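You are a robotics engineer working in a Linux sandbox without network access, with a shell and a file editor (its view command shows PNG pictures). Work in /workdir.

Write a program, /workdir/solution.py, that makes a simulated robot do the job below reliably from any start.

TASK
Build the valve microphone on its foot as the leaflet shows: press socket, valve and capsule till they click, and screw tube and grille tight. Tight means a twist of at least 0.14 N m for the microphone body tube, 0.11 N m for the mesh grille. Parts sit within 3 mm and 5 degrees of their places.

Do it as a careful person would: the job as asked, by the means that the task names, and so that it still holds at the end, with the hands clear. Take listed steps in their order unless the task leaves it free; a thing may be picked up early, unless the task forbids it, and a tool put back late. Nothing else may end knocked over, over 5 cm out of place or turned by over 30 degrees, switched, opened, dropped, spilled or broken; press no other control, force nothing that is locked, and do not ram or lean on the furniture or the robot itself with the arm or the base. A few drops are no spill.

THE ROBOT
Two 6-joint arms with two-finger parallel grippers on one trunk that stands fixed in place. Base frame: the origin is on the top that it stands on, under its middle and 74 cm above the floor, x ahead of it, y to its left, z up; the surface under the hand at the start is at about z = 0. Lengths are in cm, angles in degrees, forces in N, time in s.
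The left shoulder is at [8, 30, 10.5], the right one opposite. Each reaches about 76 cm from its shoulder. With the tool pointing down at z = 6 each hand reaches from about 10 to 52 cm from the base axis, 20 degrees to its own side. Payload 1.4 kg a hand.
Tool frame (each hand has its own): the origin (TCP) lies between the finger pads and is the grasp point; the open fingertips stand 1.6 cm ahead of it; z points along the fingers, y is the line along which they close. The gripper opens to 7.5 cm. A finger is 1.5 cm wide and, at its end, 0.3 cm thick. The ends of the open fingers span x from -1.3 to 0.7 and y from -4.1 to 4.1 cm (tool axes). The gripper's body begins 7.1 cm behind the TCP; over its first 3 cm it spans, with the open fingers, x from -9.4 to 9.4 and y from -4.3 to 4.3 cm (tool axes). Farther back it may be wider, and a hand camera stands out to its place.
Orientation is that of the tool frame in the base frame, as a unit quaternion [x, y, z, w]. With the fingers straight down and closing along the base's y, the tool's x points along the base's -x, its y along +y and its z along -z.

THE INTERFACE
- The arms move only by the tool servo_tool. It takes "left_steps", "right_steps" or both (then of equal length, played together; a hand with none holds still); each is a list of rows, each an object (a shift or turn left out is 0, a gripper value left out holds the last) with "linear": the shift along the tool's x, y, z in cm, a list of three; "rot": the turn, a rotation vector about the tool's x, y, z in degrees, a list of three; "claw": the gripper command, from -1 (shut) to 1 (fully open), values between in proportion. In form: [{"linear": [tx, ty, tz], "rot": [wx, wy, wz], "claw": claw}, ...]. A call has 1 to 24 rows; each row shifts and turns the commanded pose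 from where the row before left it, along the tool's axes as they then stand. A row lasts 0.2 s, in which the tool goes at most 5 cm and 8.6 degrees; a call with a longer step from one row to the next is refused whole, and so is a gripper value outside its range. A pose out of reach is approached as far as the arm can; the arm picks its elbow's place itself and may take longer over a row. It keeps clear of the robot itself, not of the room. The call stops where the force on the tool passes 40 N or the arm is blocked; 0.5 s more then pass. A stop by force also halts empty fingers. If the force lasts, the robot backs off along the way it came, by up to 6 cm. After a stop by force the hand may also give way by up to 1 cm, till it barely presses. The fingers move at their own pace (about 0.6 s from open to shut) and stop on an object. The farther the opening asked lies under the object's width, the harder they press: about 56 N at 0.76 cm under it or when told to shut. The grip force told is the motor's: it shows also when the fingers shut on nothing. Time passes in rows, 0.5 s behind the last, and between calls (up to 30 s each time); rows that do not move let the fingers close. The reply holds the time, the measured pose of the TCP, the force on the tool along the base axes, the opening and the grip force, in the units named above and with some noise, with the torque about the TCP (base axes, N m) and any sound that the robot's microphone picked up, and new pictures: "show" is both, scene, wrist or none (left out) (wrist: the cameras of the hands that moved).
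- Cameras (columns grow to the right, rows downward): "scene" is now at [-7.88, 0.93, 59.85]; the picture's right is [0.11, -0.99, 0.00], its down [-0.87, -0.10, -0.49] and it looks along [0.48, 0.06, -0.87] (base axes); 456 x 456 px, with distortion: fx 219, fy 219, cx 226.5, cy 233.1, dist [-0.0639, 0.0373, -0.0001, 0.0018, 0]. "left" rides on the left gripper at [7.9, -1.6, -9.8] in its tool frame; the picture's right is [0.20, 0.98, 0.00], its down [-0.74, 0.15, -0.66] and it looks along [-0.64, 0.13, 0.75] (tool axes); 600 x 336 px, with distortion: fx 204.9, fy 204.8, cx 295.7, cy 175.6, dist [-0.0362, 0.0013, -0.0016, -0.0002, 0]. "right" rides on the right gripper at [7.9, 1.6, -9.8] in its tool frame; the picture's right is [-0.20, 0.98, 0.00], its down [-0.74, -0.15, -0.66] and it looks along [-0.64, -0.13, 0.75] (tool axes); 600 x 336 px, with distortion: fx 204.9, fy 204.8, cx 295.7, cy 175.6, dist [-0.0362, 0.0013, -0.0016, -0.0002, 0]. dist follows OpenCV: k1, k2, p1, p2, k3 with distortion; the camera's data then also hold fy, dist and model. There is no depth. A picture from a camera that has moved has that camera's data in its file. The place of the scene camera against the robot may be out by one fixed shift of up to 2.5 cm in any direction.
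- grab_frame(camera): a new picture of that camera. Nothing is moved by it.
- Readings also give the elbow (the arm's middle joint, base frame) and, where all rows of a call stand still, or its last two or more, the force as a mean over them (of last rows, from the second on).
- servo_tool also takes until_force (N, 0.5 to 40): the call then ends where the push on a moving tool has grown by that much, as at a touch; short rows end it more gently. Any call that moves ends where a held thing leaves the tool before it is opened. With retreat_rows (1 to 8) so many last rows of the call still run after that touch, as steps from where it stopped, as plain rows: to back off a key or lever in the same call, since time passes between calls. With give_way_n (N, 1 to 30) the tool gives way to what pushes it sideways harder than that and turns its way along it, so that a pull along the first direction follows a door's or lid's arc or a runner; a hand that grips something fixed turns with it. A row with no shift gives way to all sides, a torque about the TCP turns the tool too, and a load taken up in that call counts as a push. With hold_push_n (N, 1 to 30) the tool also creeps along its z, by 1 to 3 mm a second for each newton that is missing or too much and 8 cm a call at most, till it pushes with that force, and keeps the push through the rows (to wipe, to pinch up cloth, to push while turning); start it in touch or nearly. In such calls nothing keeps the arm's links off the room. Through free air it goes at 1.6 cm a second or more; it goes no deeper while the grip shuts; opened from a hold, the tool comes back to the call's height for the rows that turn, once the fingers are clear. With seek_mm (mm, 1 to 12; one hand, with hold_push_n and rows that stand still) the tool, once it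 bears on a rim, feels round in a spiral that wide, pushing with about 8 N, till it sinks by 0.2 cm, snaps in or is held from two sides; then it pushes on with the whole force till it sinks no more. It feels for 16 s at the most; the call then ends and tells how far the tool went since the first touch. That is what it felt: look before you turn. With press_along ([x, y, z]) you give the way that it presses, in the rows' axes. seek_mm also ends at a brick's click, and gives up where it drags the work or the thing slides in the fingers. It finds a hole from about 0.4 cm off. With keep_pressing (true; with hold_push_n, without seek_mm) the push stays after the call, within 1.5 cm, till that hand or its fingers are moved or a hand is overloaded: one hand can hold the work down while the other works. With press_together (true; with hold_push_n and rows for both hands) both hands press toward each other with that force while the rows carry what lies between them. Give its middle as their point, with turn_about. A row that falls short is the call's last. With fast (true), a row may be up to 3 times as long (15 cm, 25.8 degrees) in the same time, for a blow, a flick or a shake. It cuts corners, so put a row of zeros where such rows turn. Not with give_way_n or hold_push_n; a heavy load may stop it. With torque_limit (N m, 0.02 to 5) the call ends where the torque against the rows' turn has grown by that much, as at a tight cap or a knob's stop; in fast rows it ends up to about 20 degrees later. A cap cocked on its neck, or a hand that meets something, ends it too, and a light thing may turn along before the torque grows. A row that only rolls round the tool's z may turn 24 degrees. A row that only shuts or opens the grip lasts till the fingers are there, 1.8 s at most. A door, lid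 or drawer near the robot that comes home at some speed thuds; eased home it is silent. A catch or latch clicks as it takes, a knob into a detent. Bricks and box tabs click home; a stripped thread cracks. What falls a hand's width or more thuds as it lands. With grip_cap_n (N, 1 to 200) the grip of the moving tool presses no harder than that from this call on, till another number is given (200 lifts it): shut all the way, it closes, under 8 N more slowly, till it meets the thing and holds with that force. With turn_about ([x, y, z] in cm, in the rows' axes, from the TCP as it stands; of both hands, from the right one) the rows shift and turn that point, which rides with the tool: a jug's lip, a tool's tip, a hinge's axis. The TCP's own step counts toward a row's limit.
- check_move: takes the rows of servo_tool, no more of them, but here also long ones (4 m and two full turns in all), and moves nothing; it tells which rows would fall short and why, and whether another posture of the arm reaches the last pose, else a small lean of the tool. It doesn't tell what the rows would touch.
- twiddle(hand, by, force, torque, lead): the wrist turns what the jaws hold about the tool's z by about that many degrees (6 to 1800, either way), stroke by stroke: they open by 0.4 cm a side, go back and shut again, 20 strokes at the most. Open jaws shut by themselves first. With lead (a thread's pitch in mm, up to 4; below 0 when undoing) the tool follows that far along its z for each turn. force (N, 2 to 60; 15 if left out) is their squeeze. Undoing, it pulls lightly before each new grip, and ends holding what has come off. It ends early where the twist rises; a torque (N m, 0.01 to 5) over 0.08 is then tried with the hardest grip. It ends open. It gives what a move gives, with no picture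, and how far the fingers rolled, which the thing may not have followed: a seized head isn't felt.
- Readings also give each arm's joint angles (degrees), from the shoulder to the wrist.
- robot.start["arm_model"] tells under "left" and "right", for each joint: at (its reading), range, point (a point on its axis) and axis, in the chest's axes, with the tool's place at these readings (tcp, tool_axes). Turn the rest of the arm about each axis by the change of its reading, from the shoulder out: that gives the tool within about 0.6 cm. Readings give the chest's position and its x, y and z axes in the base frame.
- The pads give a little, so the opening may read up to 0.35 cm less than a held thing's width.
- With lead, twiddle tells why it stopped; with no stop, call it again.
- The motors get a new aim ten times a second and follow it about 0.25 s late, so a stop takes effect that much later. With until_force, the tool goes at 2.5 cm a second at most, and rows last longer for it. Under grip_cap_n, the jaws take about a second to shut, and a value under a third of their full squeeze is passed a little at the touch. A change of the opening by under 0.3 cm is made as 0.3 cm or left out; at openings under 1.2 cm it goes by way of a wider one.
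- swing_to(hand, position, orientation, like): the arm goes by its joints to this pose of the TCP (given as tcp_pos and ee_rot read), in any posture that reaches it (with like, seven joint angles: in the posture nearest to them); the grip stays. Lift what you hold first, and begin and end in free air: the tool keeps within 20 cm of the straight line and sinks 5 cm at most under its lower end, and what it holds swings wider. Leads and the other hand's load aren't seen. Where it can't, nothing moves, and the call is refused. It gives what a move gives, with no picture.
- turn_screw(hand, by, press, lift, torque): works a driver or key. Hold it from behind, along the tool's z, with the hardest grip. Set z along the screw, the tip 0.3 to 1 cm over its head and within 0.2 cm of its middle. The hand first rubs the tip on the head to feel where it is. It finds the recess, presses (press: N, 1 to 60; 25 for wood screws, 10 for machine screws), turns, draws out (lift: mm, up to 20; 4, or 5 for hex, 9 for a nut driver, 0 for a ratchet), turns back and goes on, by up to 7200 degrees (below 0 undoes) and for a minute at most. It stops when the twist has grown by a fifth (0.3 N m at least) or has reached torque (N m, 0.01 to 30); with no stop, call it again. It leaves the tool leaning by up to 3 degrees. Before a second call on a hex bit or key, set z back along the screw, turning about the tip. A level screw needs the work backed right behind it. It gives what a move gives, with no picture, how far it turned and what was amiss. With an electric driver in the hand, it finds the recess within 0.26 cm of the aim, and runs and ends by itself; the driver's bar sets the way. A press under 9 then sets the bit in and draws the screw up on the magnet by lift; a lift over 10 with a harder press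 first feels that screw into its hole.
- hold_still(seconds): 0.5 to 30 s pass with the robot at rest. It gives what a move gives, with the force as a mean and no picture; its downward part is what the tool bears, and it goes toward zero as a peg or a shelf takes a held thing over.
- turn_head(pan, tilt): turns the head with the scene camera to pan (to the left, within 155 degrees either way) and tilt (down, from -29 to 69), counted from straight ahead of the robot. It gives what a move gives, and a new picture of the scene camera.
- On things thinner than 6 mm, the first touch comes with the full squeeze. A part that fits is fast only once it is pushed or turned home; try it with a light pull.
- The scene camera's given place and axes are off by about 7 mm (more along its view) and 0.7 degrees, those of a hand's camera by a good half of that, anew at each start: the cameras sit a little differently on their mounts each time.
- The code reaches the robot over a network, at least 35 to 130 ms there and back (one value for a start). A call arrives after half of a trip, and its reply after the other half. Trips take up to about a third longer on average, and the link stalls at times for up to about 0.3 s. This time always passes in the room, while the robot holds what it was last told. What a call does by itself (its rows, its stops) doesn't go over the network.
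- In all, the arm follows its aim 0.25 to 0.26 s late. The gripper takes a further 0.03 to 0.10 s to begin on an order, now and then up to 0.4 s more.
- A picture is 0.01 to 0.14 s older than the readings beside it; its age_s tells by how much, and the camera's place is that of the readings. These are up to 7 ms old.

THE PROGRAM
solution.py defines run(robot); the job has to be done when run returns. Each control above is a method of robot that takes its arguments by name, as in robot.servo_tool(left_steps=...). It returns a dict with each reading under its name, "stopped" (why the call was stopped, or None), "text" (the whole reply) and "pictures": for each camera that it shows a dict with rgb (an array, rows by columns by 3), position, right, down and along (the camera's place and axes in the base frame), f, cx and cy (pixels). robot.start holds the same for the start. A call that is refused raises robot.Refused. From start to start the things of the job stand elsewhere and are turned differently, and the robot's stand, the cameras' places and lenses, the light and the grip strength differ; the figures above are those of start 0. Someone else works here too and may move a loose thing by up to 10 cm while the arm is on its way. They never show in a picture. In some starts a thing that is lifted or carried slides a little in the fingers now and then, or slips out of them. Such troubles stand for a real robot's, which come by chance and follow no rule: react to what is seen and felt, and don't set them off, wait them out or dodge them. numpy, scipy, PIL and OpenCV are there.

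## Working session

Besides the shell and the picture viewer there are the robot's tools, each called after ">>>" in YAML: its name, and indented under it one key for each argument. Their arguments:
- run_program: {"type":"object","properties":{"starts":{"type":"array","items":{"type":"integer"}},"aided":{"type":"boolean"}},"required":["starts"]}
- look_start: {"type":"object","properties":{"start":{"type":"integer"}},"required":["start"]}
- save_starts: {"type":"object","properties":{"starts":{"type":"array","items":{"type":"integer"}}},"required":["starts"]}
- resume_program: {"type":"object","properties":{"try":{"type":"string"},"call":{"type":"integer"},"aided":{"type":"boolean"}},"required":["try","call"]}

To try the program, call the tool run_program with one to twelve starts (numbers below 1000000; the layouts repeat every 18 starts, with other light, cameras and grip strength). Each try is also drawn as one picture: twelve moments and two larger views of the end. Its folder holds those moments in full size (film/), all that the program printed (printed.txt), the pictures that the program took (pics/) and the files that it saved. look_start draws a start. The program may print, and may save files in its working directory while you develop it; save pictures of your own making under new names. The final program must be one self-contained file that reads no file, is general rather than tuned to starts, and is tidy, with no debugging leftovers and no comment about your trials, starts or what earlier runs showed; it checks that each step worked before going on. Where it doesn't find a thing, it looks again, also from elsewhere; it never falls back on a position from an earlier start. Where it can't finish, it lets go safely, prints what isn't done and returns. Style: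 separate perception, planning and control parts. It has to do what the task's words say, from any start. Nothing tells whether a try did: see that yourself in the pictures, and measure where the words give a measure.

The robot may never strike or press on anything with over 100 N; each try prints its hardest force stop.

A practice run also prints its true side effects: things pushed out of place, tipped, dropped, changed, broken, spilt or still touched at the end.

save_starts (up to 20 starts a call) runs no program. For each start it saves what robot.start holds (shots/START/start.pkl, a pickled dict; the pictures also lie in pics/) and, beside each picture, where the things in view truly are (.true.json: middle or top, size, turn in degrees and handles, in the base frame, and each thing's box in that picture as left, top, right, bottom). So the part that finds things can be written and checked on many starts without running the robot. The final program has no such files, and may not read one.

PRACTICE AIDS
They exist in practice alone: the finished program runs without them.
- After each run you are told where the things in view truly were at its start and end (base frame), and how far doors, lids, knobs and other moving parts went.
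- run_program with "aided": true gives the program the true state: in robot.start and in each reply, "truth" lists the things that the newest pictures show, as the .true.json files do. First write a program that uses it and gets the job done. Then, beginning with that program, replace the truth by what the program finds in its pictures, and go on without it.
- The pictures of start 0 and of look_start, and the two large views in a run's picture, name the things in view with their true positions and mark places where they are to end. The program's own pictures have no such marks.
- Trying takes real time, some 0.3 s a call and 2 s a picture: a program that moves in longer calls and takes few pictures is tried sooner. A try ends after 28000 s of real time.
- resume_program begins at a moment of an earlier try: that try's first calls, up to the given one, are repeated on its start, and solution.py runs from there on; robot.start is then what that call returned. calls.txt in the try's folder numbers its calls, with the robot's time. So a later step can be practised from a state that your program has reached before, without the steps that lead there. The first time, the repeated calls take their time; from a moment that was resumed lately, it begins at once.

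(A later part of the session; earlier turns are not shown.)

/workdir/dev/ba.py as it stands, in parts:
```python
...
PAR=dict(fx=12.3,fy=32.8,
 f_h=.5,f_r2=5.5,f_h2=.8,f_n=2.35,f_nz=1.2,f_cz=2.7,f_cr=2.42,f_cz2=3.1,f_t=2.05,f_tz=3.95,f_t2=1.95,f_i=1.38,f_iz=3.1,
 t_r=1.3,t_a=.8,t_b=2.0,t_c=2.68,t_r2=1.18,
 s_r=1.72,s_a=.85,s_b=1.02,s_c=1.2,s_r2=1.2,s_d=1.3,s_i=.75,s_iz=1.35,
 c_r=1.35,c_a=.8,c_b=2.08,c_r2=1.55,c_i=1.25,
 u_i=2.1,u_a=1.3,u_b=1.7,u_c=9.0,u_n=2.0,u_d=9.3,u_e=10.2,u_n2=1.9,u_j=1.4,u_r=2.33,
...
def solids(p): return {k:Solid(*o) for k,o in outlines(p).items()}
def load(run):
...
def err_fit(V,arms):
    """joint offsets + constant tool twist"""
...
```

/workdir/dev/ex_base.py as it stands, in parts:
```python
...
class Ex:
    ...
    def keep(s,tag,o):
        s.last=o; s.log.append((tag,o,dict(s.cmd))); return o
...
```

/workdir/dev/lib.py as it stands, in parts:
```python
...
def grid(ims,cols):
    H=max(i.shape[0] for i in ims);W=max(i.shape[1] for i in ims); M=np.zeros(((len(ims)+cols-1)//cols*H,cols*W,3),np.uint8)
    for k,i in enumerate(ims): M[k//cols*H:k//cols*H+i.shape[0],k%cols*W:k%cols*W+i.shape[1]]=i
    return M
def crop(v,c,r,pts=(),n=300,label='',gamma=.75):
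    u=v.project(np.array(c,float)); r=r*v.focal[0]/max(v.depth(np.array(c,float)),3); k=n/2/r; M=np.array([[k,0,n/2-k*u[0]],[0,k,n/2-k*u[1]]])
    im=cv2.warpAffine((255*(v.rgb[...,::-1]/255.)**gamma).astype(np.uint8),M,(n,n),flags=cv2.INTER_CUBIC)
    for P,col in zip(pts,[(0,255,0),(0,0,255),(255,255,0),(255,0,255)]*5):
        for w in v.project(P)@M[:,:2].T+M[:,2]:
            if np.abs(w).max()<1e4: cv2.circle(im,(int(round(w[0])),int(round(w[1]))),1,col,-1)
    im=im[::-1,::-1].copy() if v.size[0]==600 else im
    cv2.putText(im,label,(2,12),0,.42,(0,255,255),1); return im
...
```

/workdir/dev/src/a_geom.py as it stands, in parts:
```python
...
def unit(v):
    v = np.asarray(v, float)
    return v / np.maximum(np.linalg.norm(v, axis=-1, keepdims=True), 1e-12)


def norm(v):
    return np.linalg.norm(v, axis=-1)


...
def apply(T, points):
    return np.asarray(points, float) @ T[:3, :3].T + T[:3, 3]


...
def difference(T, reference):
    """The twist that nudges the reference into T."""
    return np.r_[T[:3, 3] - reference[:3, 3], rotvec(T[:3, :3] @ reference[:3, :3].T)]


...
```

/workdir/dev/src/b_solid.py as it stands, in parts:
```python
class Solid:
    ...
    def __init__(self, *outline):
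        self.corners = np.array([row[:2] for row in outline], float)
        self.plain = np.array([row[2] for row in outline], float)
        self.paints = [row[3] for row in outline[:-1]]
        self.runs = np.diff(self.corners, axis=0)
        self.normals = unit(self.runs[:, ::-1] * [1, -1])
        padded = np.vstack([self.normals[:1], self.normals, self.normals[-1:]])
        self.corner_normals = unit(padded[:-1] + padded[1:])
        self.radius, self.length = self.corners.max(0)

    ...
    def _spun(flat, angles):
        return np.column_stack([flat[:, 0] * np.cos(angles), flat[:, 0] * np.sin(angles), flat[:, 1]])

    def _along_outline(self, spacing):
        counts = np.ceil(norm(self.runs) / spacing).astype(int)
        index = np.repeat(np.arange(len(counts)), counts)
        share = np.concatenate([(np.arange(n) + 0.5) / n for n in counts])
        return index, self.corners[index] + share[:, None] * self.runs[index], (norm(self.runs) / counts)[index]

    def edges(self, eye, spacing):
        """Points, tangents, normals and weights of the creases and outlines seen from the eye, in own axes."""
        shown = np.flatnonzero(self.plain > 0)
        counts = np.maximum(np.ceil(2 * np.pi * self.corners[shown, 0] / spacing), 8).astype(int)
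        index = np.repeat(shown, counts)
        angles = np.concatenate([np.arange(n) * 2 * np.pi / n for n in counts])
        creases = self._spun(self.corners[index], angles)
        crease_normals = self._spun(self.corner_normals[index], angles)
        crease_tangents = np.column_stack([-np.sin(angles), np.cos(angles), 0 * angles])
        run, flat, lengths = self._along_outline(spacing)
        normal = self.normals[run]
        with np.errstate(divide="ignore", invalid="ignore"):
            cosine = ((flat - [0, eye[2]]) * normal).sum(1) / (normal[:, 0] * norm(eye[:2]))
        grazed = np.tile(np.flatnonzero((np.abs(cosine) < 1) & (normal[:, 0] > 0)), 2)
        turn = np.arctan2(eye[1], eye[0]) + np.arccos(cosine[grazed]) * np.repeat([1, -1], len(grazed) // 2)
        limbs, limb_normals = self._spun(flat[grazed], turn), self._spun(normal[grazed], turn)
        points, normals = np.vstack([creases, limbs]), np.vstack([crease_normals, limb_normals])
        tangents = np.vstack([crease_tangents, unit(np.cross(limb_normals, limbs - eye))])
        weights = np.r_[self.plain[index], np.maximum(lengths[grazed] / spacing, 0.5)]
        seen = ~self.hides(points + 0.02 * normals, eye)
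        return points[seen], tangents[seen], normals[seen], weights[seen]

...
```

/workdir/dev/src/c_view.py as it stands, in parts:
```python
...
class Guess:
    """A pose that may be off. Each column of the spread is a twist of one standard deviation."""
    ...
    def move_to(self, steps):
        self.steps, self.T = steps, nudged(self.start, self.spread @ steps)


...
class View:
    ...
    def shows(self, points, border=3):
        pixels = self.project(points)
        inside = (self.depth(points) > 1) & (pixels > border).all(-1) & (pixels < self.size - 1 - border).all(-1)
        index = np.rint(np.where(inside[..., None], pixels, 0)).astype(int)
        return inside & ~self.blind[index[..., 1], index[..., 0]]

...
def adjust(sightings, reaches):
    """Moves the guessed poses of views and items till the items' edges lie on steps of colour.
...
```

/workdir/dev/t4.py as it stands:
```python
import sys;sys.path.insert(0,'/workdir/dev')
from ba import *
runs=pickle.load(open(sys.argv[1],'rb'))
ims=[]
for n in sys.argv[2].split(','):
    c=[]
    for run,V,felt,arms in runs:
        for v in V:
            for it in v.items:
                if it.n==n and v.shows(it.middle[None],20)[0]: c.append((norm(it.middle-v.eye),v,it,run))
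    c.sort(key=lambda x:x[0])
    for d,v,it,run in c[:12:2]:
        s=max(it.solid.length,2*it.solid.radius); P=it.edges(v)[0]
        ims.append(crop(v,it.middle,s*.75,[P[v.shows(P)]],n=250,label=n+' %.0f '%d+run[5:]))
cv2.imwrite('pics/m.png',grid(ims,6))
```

View /workdir/pics/m.png

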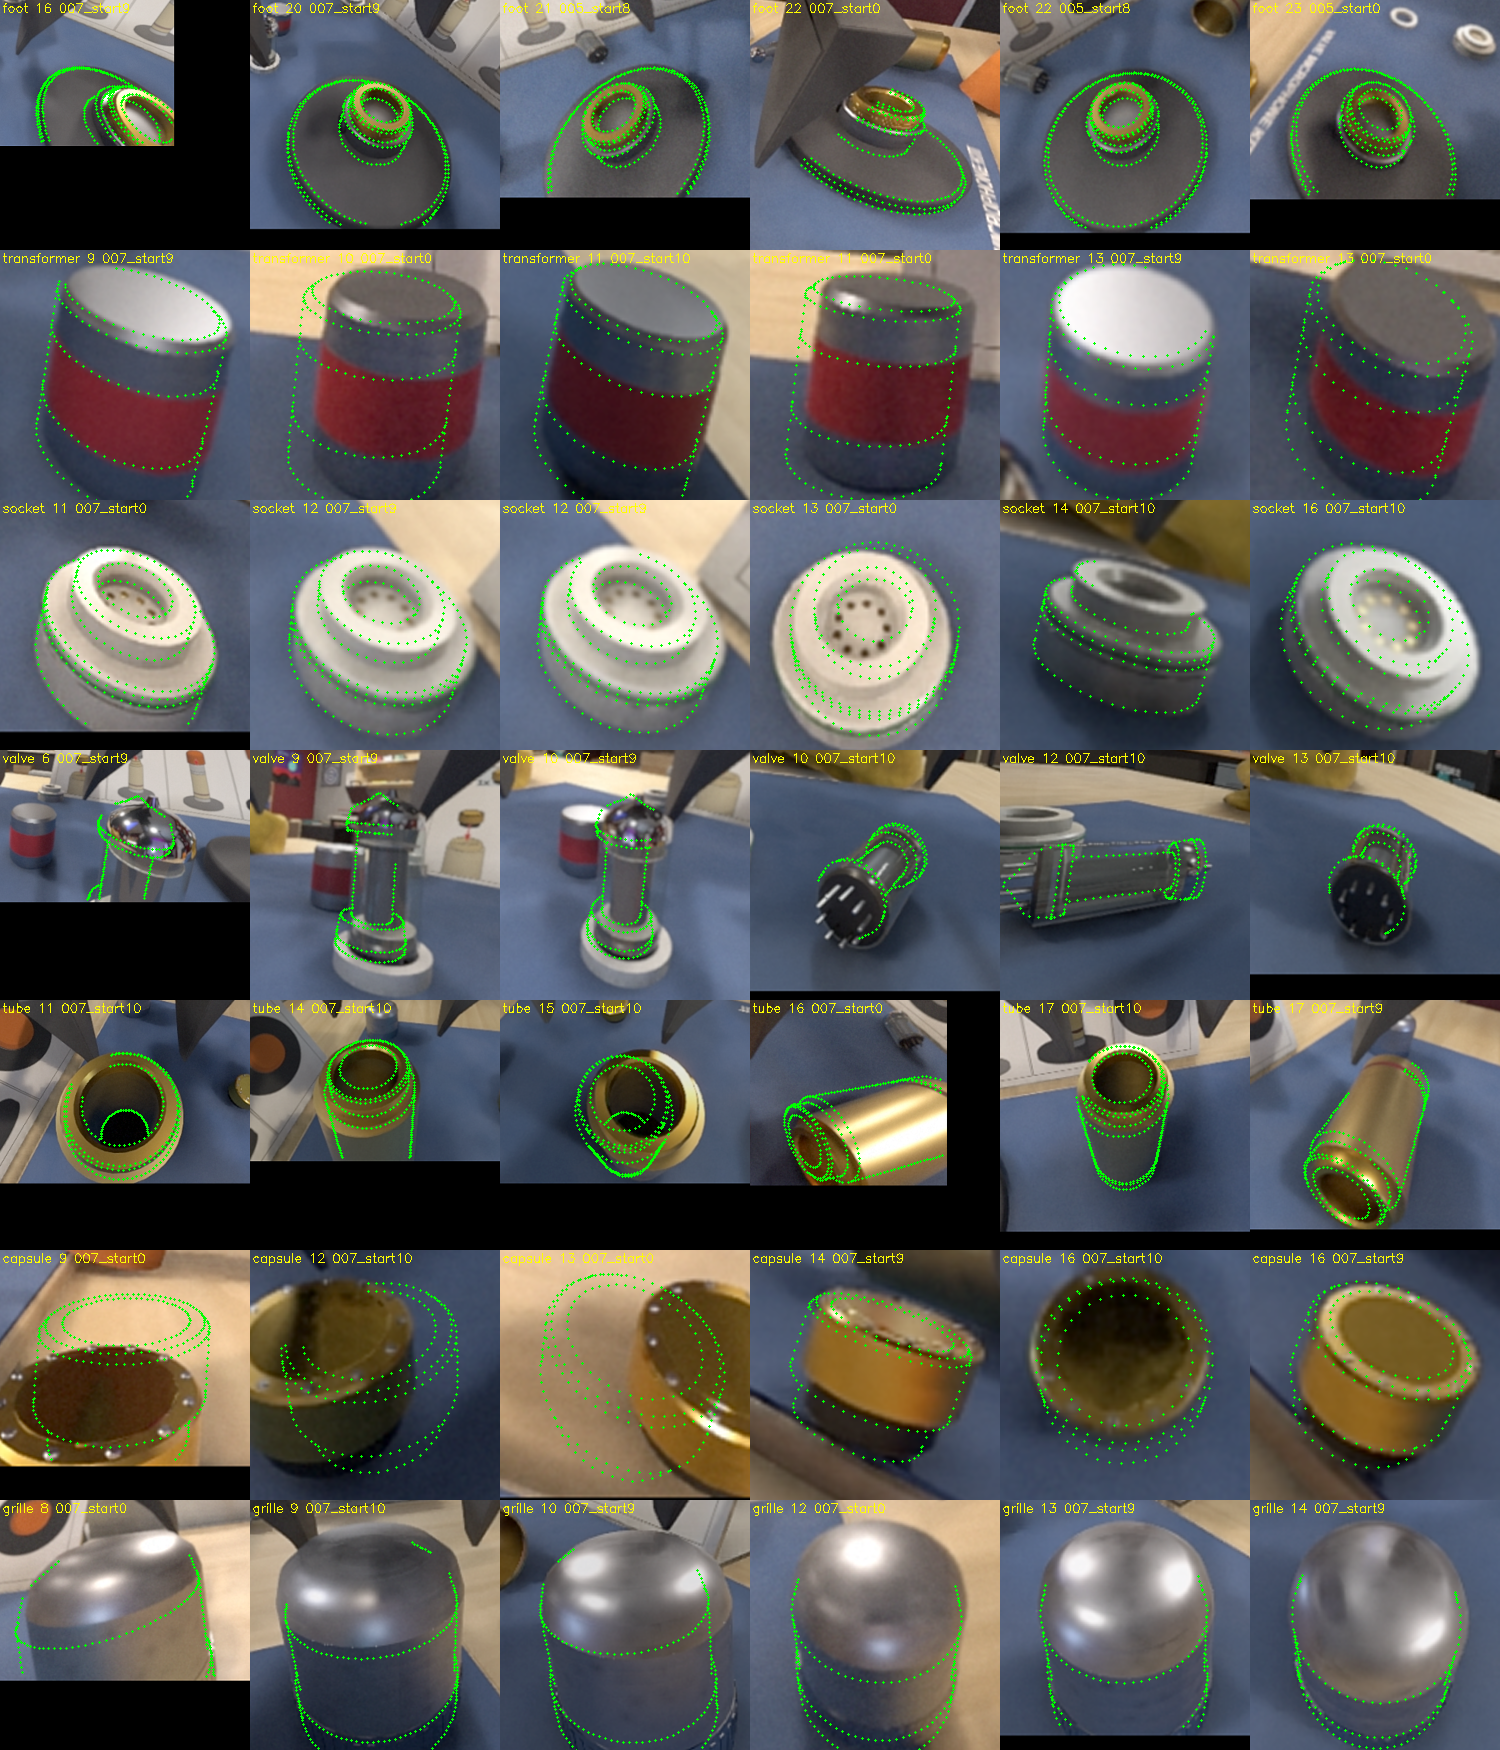

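```bash
cd /workdir; export OMP_NUM_THREADS=1; python - <<'E'
s=open('dev/src/b_solid.py').read()
a=s.index('        shown = np.flatnonzero(self.plain > 0)'); b=s.index('        run, flat, lengths')
s=s[:a]+'''        index = np.repeat(np.arange(len(self.corners)), self._counts(spacing))
        angles = np.concatenate([np.arange(n) * 2 * np.pi / max(n, 1) for n in self._counts(spacing)])
        creases = self._spun(self.corners[index], angles)
        facing = [(self._spun(self.sides[index + k], angles) * (eye - creases)).sum(1) for k in (0, 1)]
        plain = np.where(facing[0] * facing[1] < 0, 1.0, self.plain[index])
        index, angles, creases, plain = (a[plain > 0] for a in (index, angles, creases, plain))
        crease_normals = self._spun(unit(self.sides[index] + self.sides[index + 1]), angles)
        crease_tangents = np.column_stack([-np.sin(angles), np.cos(angles), 0 * angles])
'''+s[b:]
s=s.replace('''        padded = np.vstack([self.normals[:1], self.normals, self.normals[-1:]])
        self.corner_normals = unit(padded[:-1] + padded[1:])
''','''        self.sides = np.vstack([self.normals[:1], self.normals, self.normals[-1:]])
''').replace('np.r_[self.plain[index], np.maximum(lengths[grazed] / spacing, 0.5)]','np.r_[plain, lengths[grazed] / spacing]')
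s=s.replace('''    def _along_outline''','''    def _counts(self, spacing):
        return np.ceil(2 * np.pi * self.corners[:, 0] / spacing).astype(int)

    def _along_outline''')
open('dev/src/b_solid.py','w').write(s)
E
cat > dev/ba3.py <<'E'
import sys;sys.path.insert(0,'/workdir/dev')
from ba import *
runs=pickle.load(open('dev/ba1.pkl','rb')); S=solids(PAR)
for run,V,felt,arms in runs:
    for v in V:
        v.smooth=cv2.GaussianBlur(v.rgb.astype(np.float32),(0,0),.6)
        for it in v.items: it.solid=S[it.n]; it.keep=getattr(it,'keep',it.guess); it.guess=Guess(it.keep.T)
    for rnd in range(2):
      for v in V:
        best=None; its=[i for i in v.items if i.n not in(('ring',) if rnd==0 else ())]
        starts=[(v.pred,(8,4,2)),(v.pred,(25,15,8,4,2)),(v.carrier.T,(4,2))]
        for T,re in starts:
            v.carrier=Guess(v.pred,np.diag([.5,.5,.5,1.2,1.2,1.2])); v.carrier.move_to(np.linalg.solve(v.carrier.spread,difference(T,v.pred)))
            try: s=adjust([(v,i,its) for i in [felt]+its],re)
            except Exception as e: continue
            sc=sum(a*b for a,b in s.values())-2*v.carrier.steps@v.carrier.steps
            if best is None or sc>best[0]: best=(sc,v.carrier,sum(b for a,b in s.values()))
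        v.carrier=best[1] if best else Guess(v.pred,np.eye(6)); v.score=best[0]/best[2] if best else 0
      err_fit(V,arms)
    print(run,np.sort([v.score for v in V])[::4])
    for v in V:
        del v.smooth
        for it in v.items: it.guess=it.keep
pickle.dump(runs,open('dev/ba2.pkl','wb'))
E
time python dev/ba3.py; python dev/t4.py dev/ba2.pkl foot,transformer,socket,valve,tube,capsule,grille
```

```text
left [ 2.8  -2.26  2.27 -3.66  1.41  1.47 -0.35  0.3  -0.17  0.24 -0.56 -0.09] res [0.25 0.3  0.21 0.46 0.62 0.41]
right [ 1.31  0.66 -0.52 -0.8   1.47 -3.57 -0.28  0.03 -0.6  -0.5  -0.58 -0.15] res [0.21 0.13 0.16 0.35 0.32 0.31]
left [ 2.81 -2.24  2.26 -3.66  1.42  1.48 -0.35  0.3  -0.17  0.24 -0.57 -0.1 ] res [0.26 0.28 0.21 0.46 0.63 0.41]
right [ 1.34  0.65 -0.49 -0.82  1.52 -3.55 -0.28  0.03 -0.6  -0.51 -0.57 -0.15] res [0.22 0.11 0.15 0.35 0.27 0.32]
runs/005_start0 [0.38 0.4  0.4  0.41 0.42 0.43 0.45 0.45 0.46 0.47 0.49]
left [ 0.85 -0.07  1.32 -1.1   1.39 -1.27  0.12  0.2   0.39  0.13  0.22  0.03] res [0.14 0.06 0.18 0.55 0.38 0.44]
right [-0.94  0.76  0.35  1.27 -1.02 -2.43  0.22  0.   -0.25  0.12  0.09 -0.1 ] res [0.11 0.08 0.15 0.17 0.33 0.32]
left [ 0.86 -0.08  1.33 -1.1   1.39 -1.26  0.12  0.2   0.39  0.13  0.21  0.03] res [0.14 0.09 0.19 0.55 0.34 0.43]
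right [-0.92  0.75  0.36  1.27 -1.   -2.42  0.21  0.   -0.25  0.11  0.1  -0.1 ] res [0.11 0.09 0.16 0.18 0.33 0.33]
runs/005_start8 [0.35 0.41 0.42 0.43 0.44 0.44 0.45 0.46 0.46 0.47 0.48]
left [ 0.41 -3.49  3.25 -3.71  0.04 -0.79 -0.38  0.39  0.02 -0.26 -0.44 -0.02] res [0.25 0.38 0.37 0.51 0.53 0.46]
right [ 0.79 -1.05  0.41 -1.02  0.61 -4.01  0.02  0.12 -0.27 -0.31 -0.65 -0.17] res [0.14 0.16 0.17 0.46 0.6  0.6 ]
left [ 0.36 -3.35  3.14 -3.73 -0.04 -0.85 -0.33  0.37  0.   -0.29 -0.4  -0.01] res [0.26 0.39 0.39 0.52 0.57 0.44]
right [ 0.86 -0.96  0.29 -0.96  0.63 -3.88  0.04  0.07 -0.22 -0.33 -0.69 -0.16] res [0.19 0.22 0.19 0.67 0.58 0.65]
runs/007_start0 [0.17 0.25 0.31 0.33 0.37 0.4  0.45 0.51 0.58]
left [-0.19  1.2  -0.81  1.32  0.74 -2.21  0.29 -0.24 -0.02 -0.47  0.05  0.12] res [0.19 0.27 0.31 0.37 0.22 0.51]
right [ 0.54  0.07  0.42 -0.76  0.23  1.14 -0.88 -0.25  0.2   0.31 -0.18  0.08] res [0.19 0.14 0.26 0.39 0.49 0.43]
left [-0.13  1.15 -0.81  1.31  0.77 -2.17  0.28 -0.22 -0.   -0.52  0.1   0.11] res [0.18 0.26 0.28 0.37 0.2  0.37]
right [ 0.57  0.03  0.34 -0.67  0.23  1.15 -0.86 -0.24  0.25  0.35 -0.18  0.07] res [0.2  0.13 0.24 0.44 0.5  0.42]
runs/007_start9 [0.31 0.36 0.37 0.38 0.4  0.42 0.43 0.44 0.49 0.54]
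left [ 2.15 -2.96  2.42 -3.64  0.76 -2.12 -0.3   0.96 -0.34 -0.43 -0.34 -0.03] res [0.38 0.62 0.3  0.52 1.17 0.29]
right [-0.35  1.27 -1.08  2.27  1.1  -2.78  0.3   0.35 -0.24  0.25 -0.06 -0.15] res [0.27 0.34 0.34 0.85 0.47 0.53]
left [ 2.15 -2.94  2.42 -3.64  0.77 -2.12 -0.3   0.95 -0.34 -0.43 -0.33 -0.03] res [0.38 0.62 0.31 0.52 1.17 0.29]
right [-0.37  1.21 -1.04  2.24  1.07 -2.79  0.32  0.34 -0.2   0.3  -0.09 -0.15] res [0.26 0.37 0.33 0.84 0.54 0.44]
runs/007_start10 [0.3  0.36 0.39 0.39 0.4  0.42 0.44 0.45 0.46 0.48 0.57]
real	1m18.281s
user	1m17.837s
sys	0m0.212s
```

View /workdir/pics/m.png

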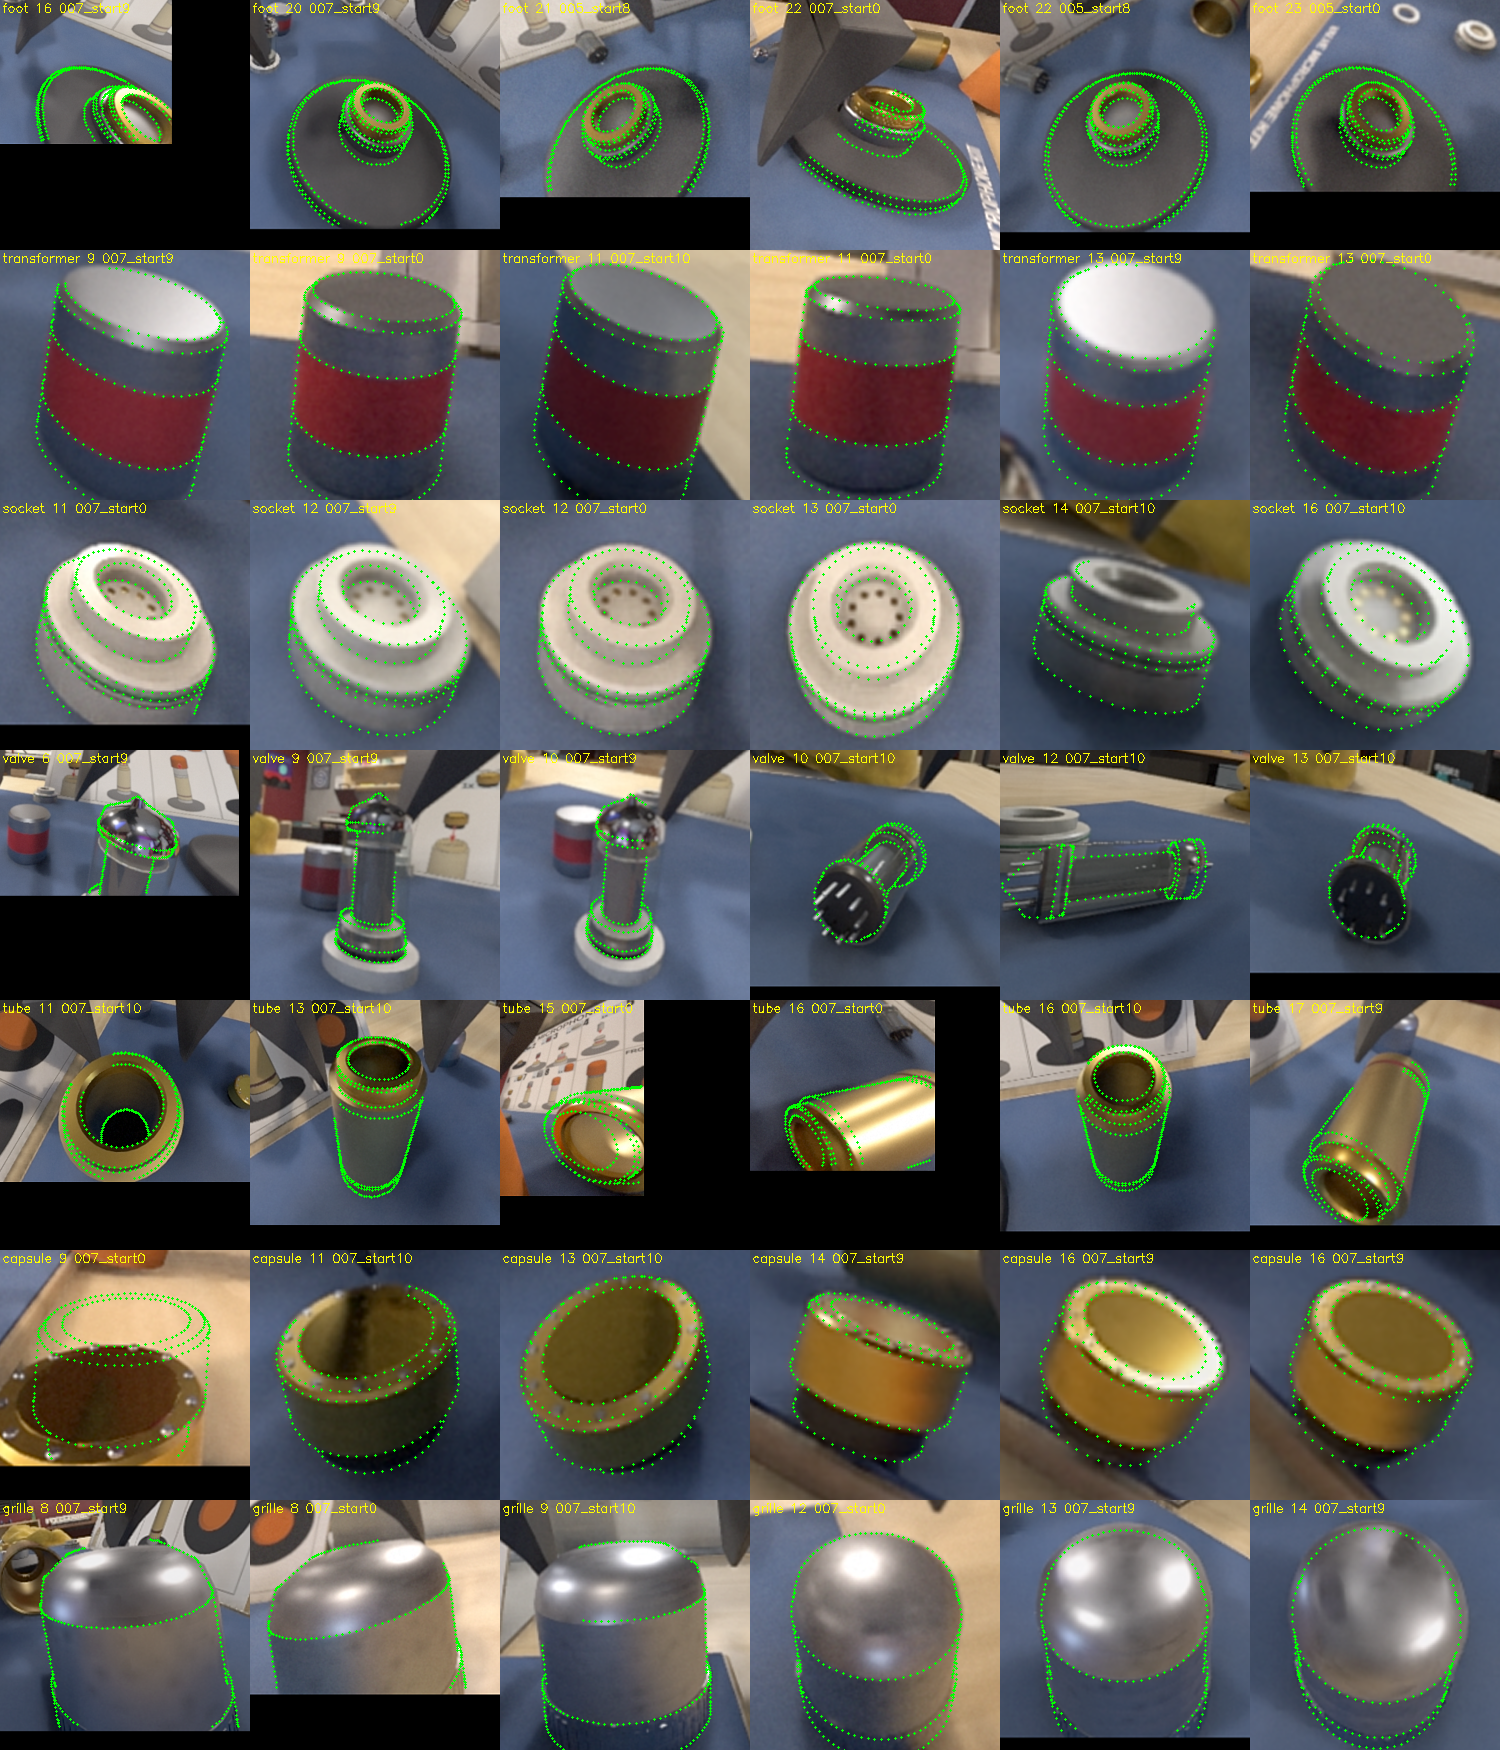

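```bash
cd /workdir; export OMP_NUM_THREADS=1; cat > dev/t5.py <<'E'
import sys;sys.path.insert(0,'/workdir/dev')
from ba import *
runs=pickle.load(open('dev/ba2.pkl','rb'))
ims=[]
for n,k in (('tube',12),('valve',8),('foot',4)):
    c=[]
    for run,V,felt,arms in runs:
        for v in V:
            for it in v.items:
                m=apply(it.guess.T,Z*(8.5 if n=='tube' else it.solid.length/2+(n=='foot')))
                if it.n==n and v.shows(m[None],25)[0]: c.append((norm(m-v.eye)*(1+abs(unit(m-v.eye)@it.guess.T[:3,2])),v,it,run,m))
    c.sort(key=lambda x:x[0])
    for d,v,it,run,m in c[:k]:
        ims.append(crop(v,m,3.8,[],n=375,label=n+' %.0f '%d+run[5:]))
cv2.imwrite('pics/m.png',grid(ims,4))
E
python dev/t5.py
```

```text
(no output)
```

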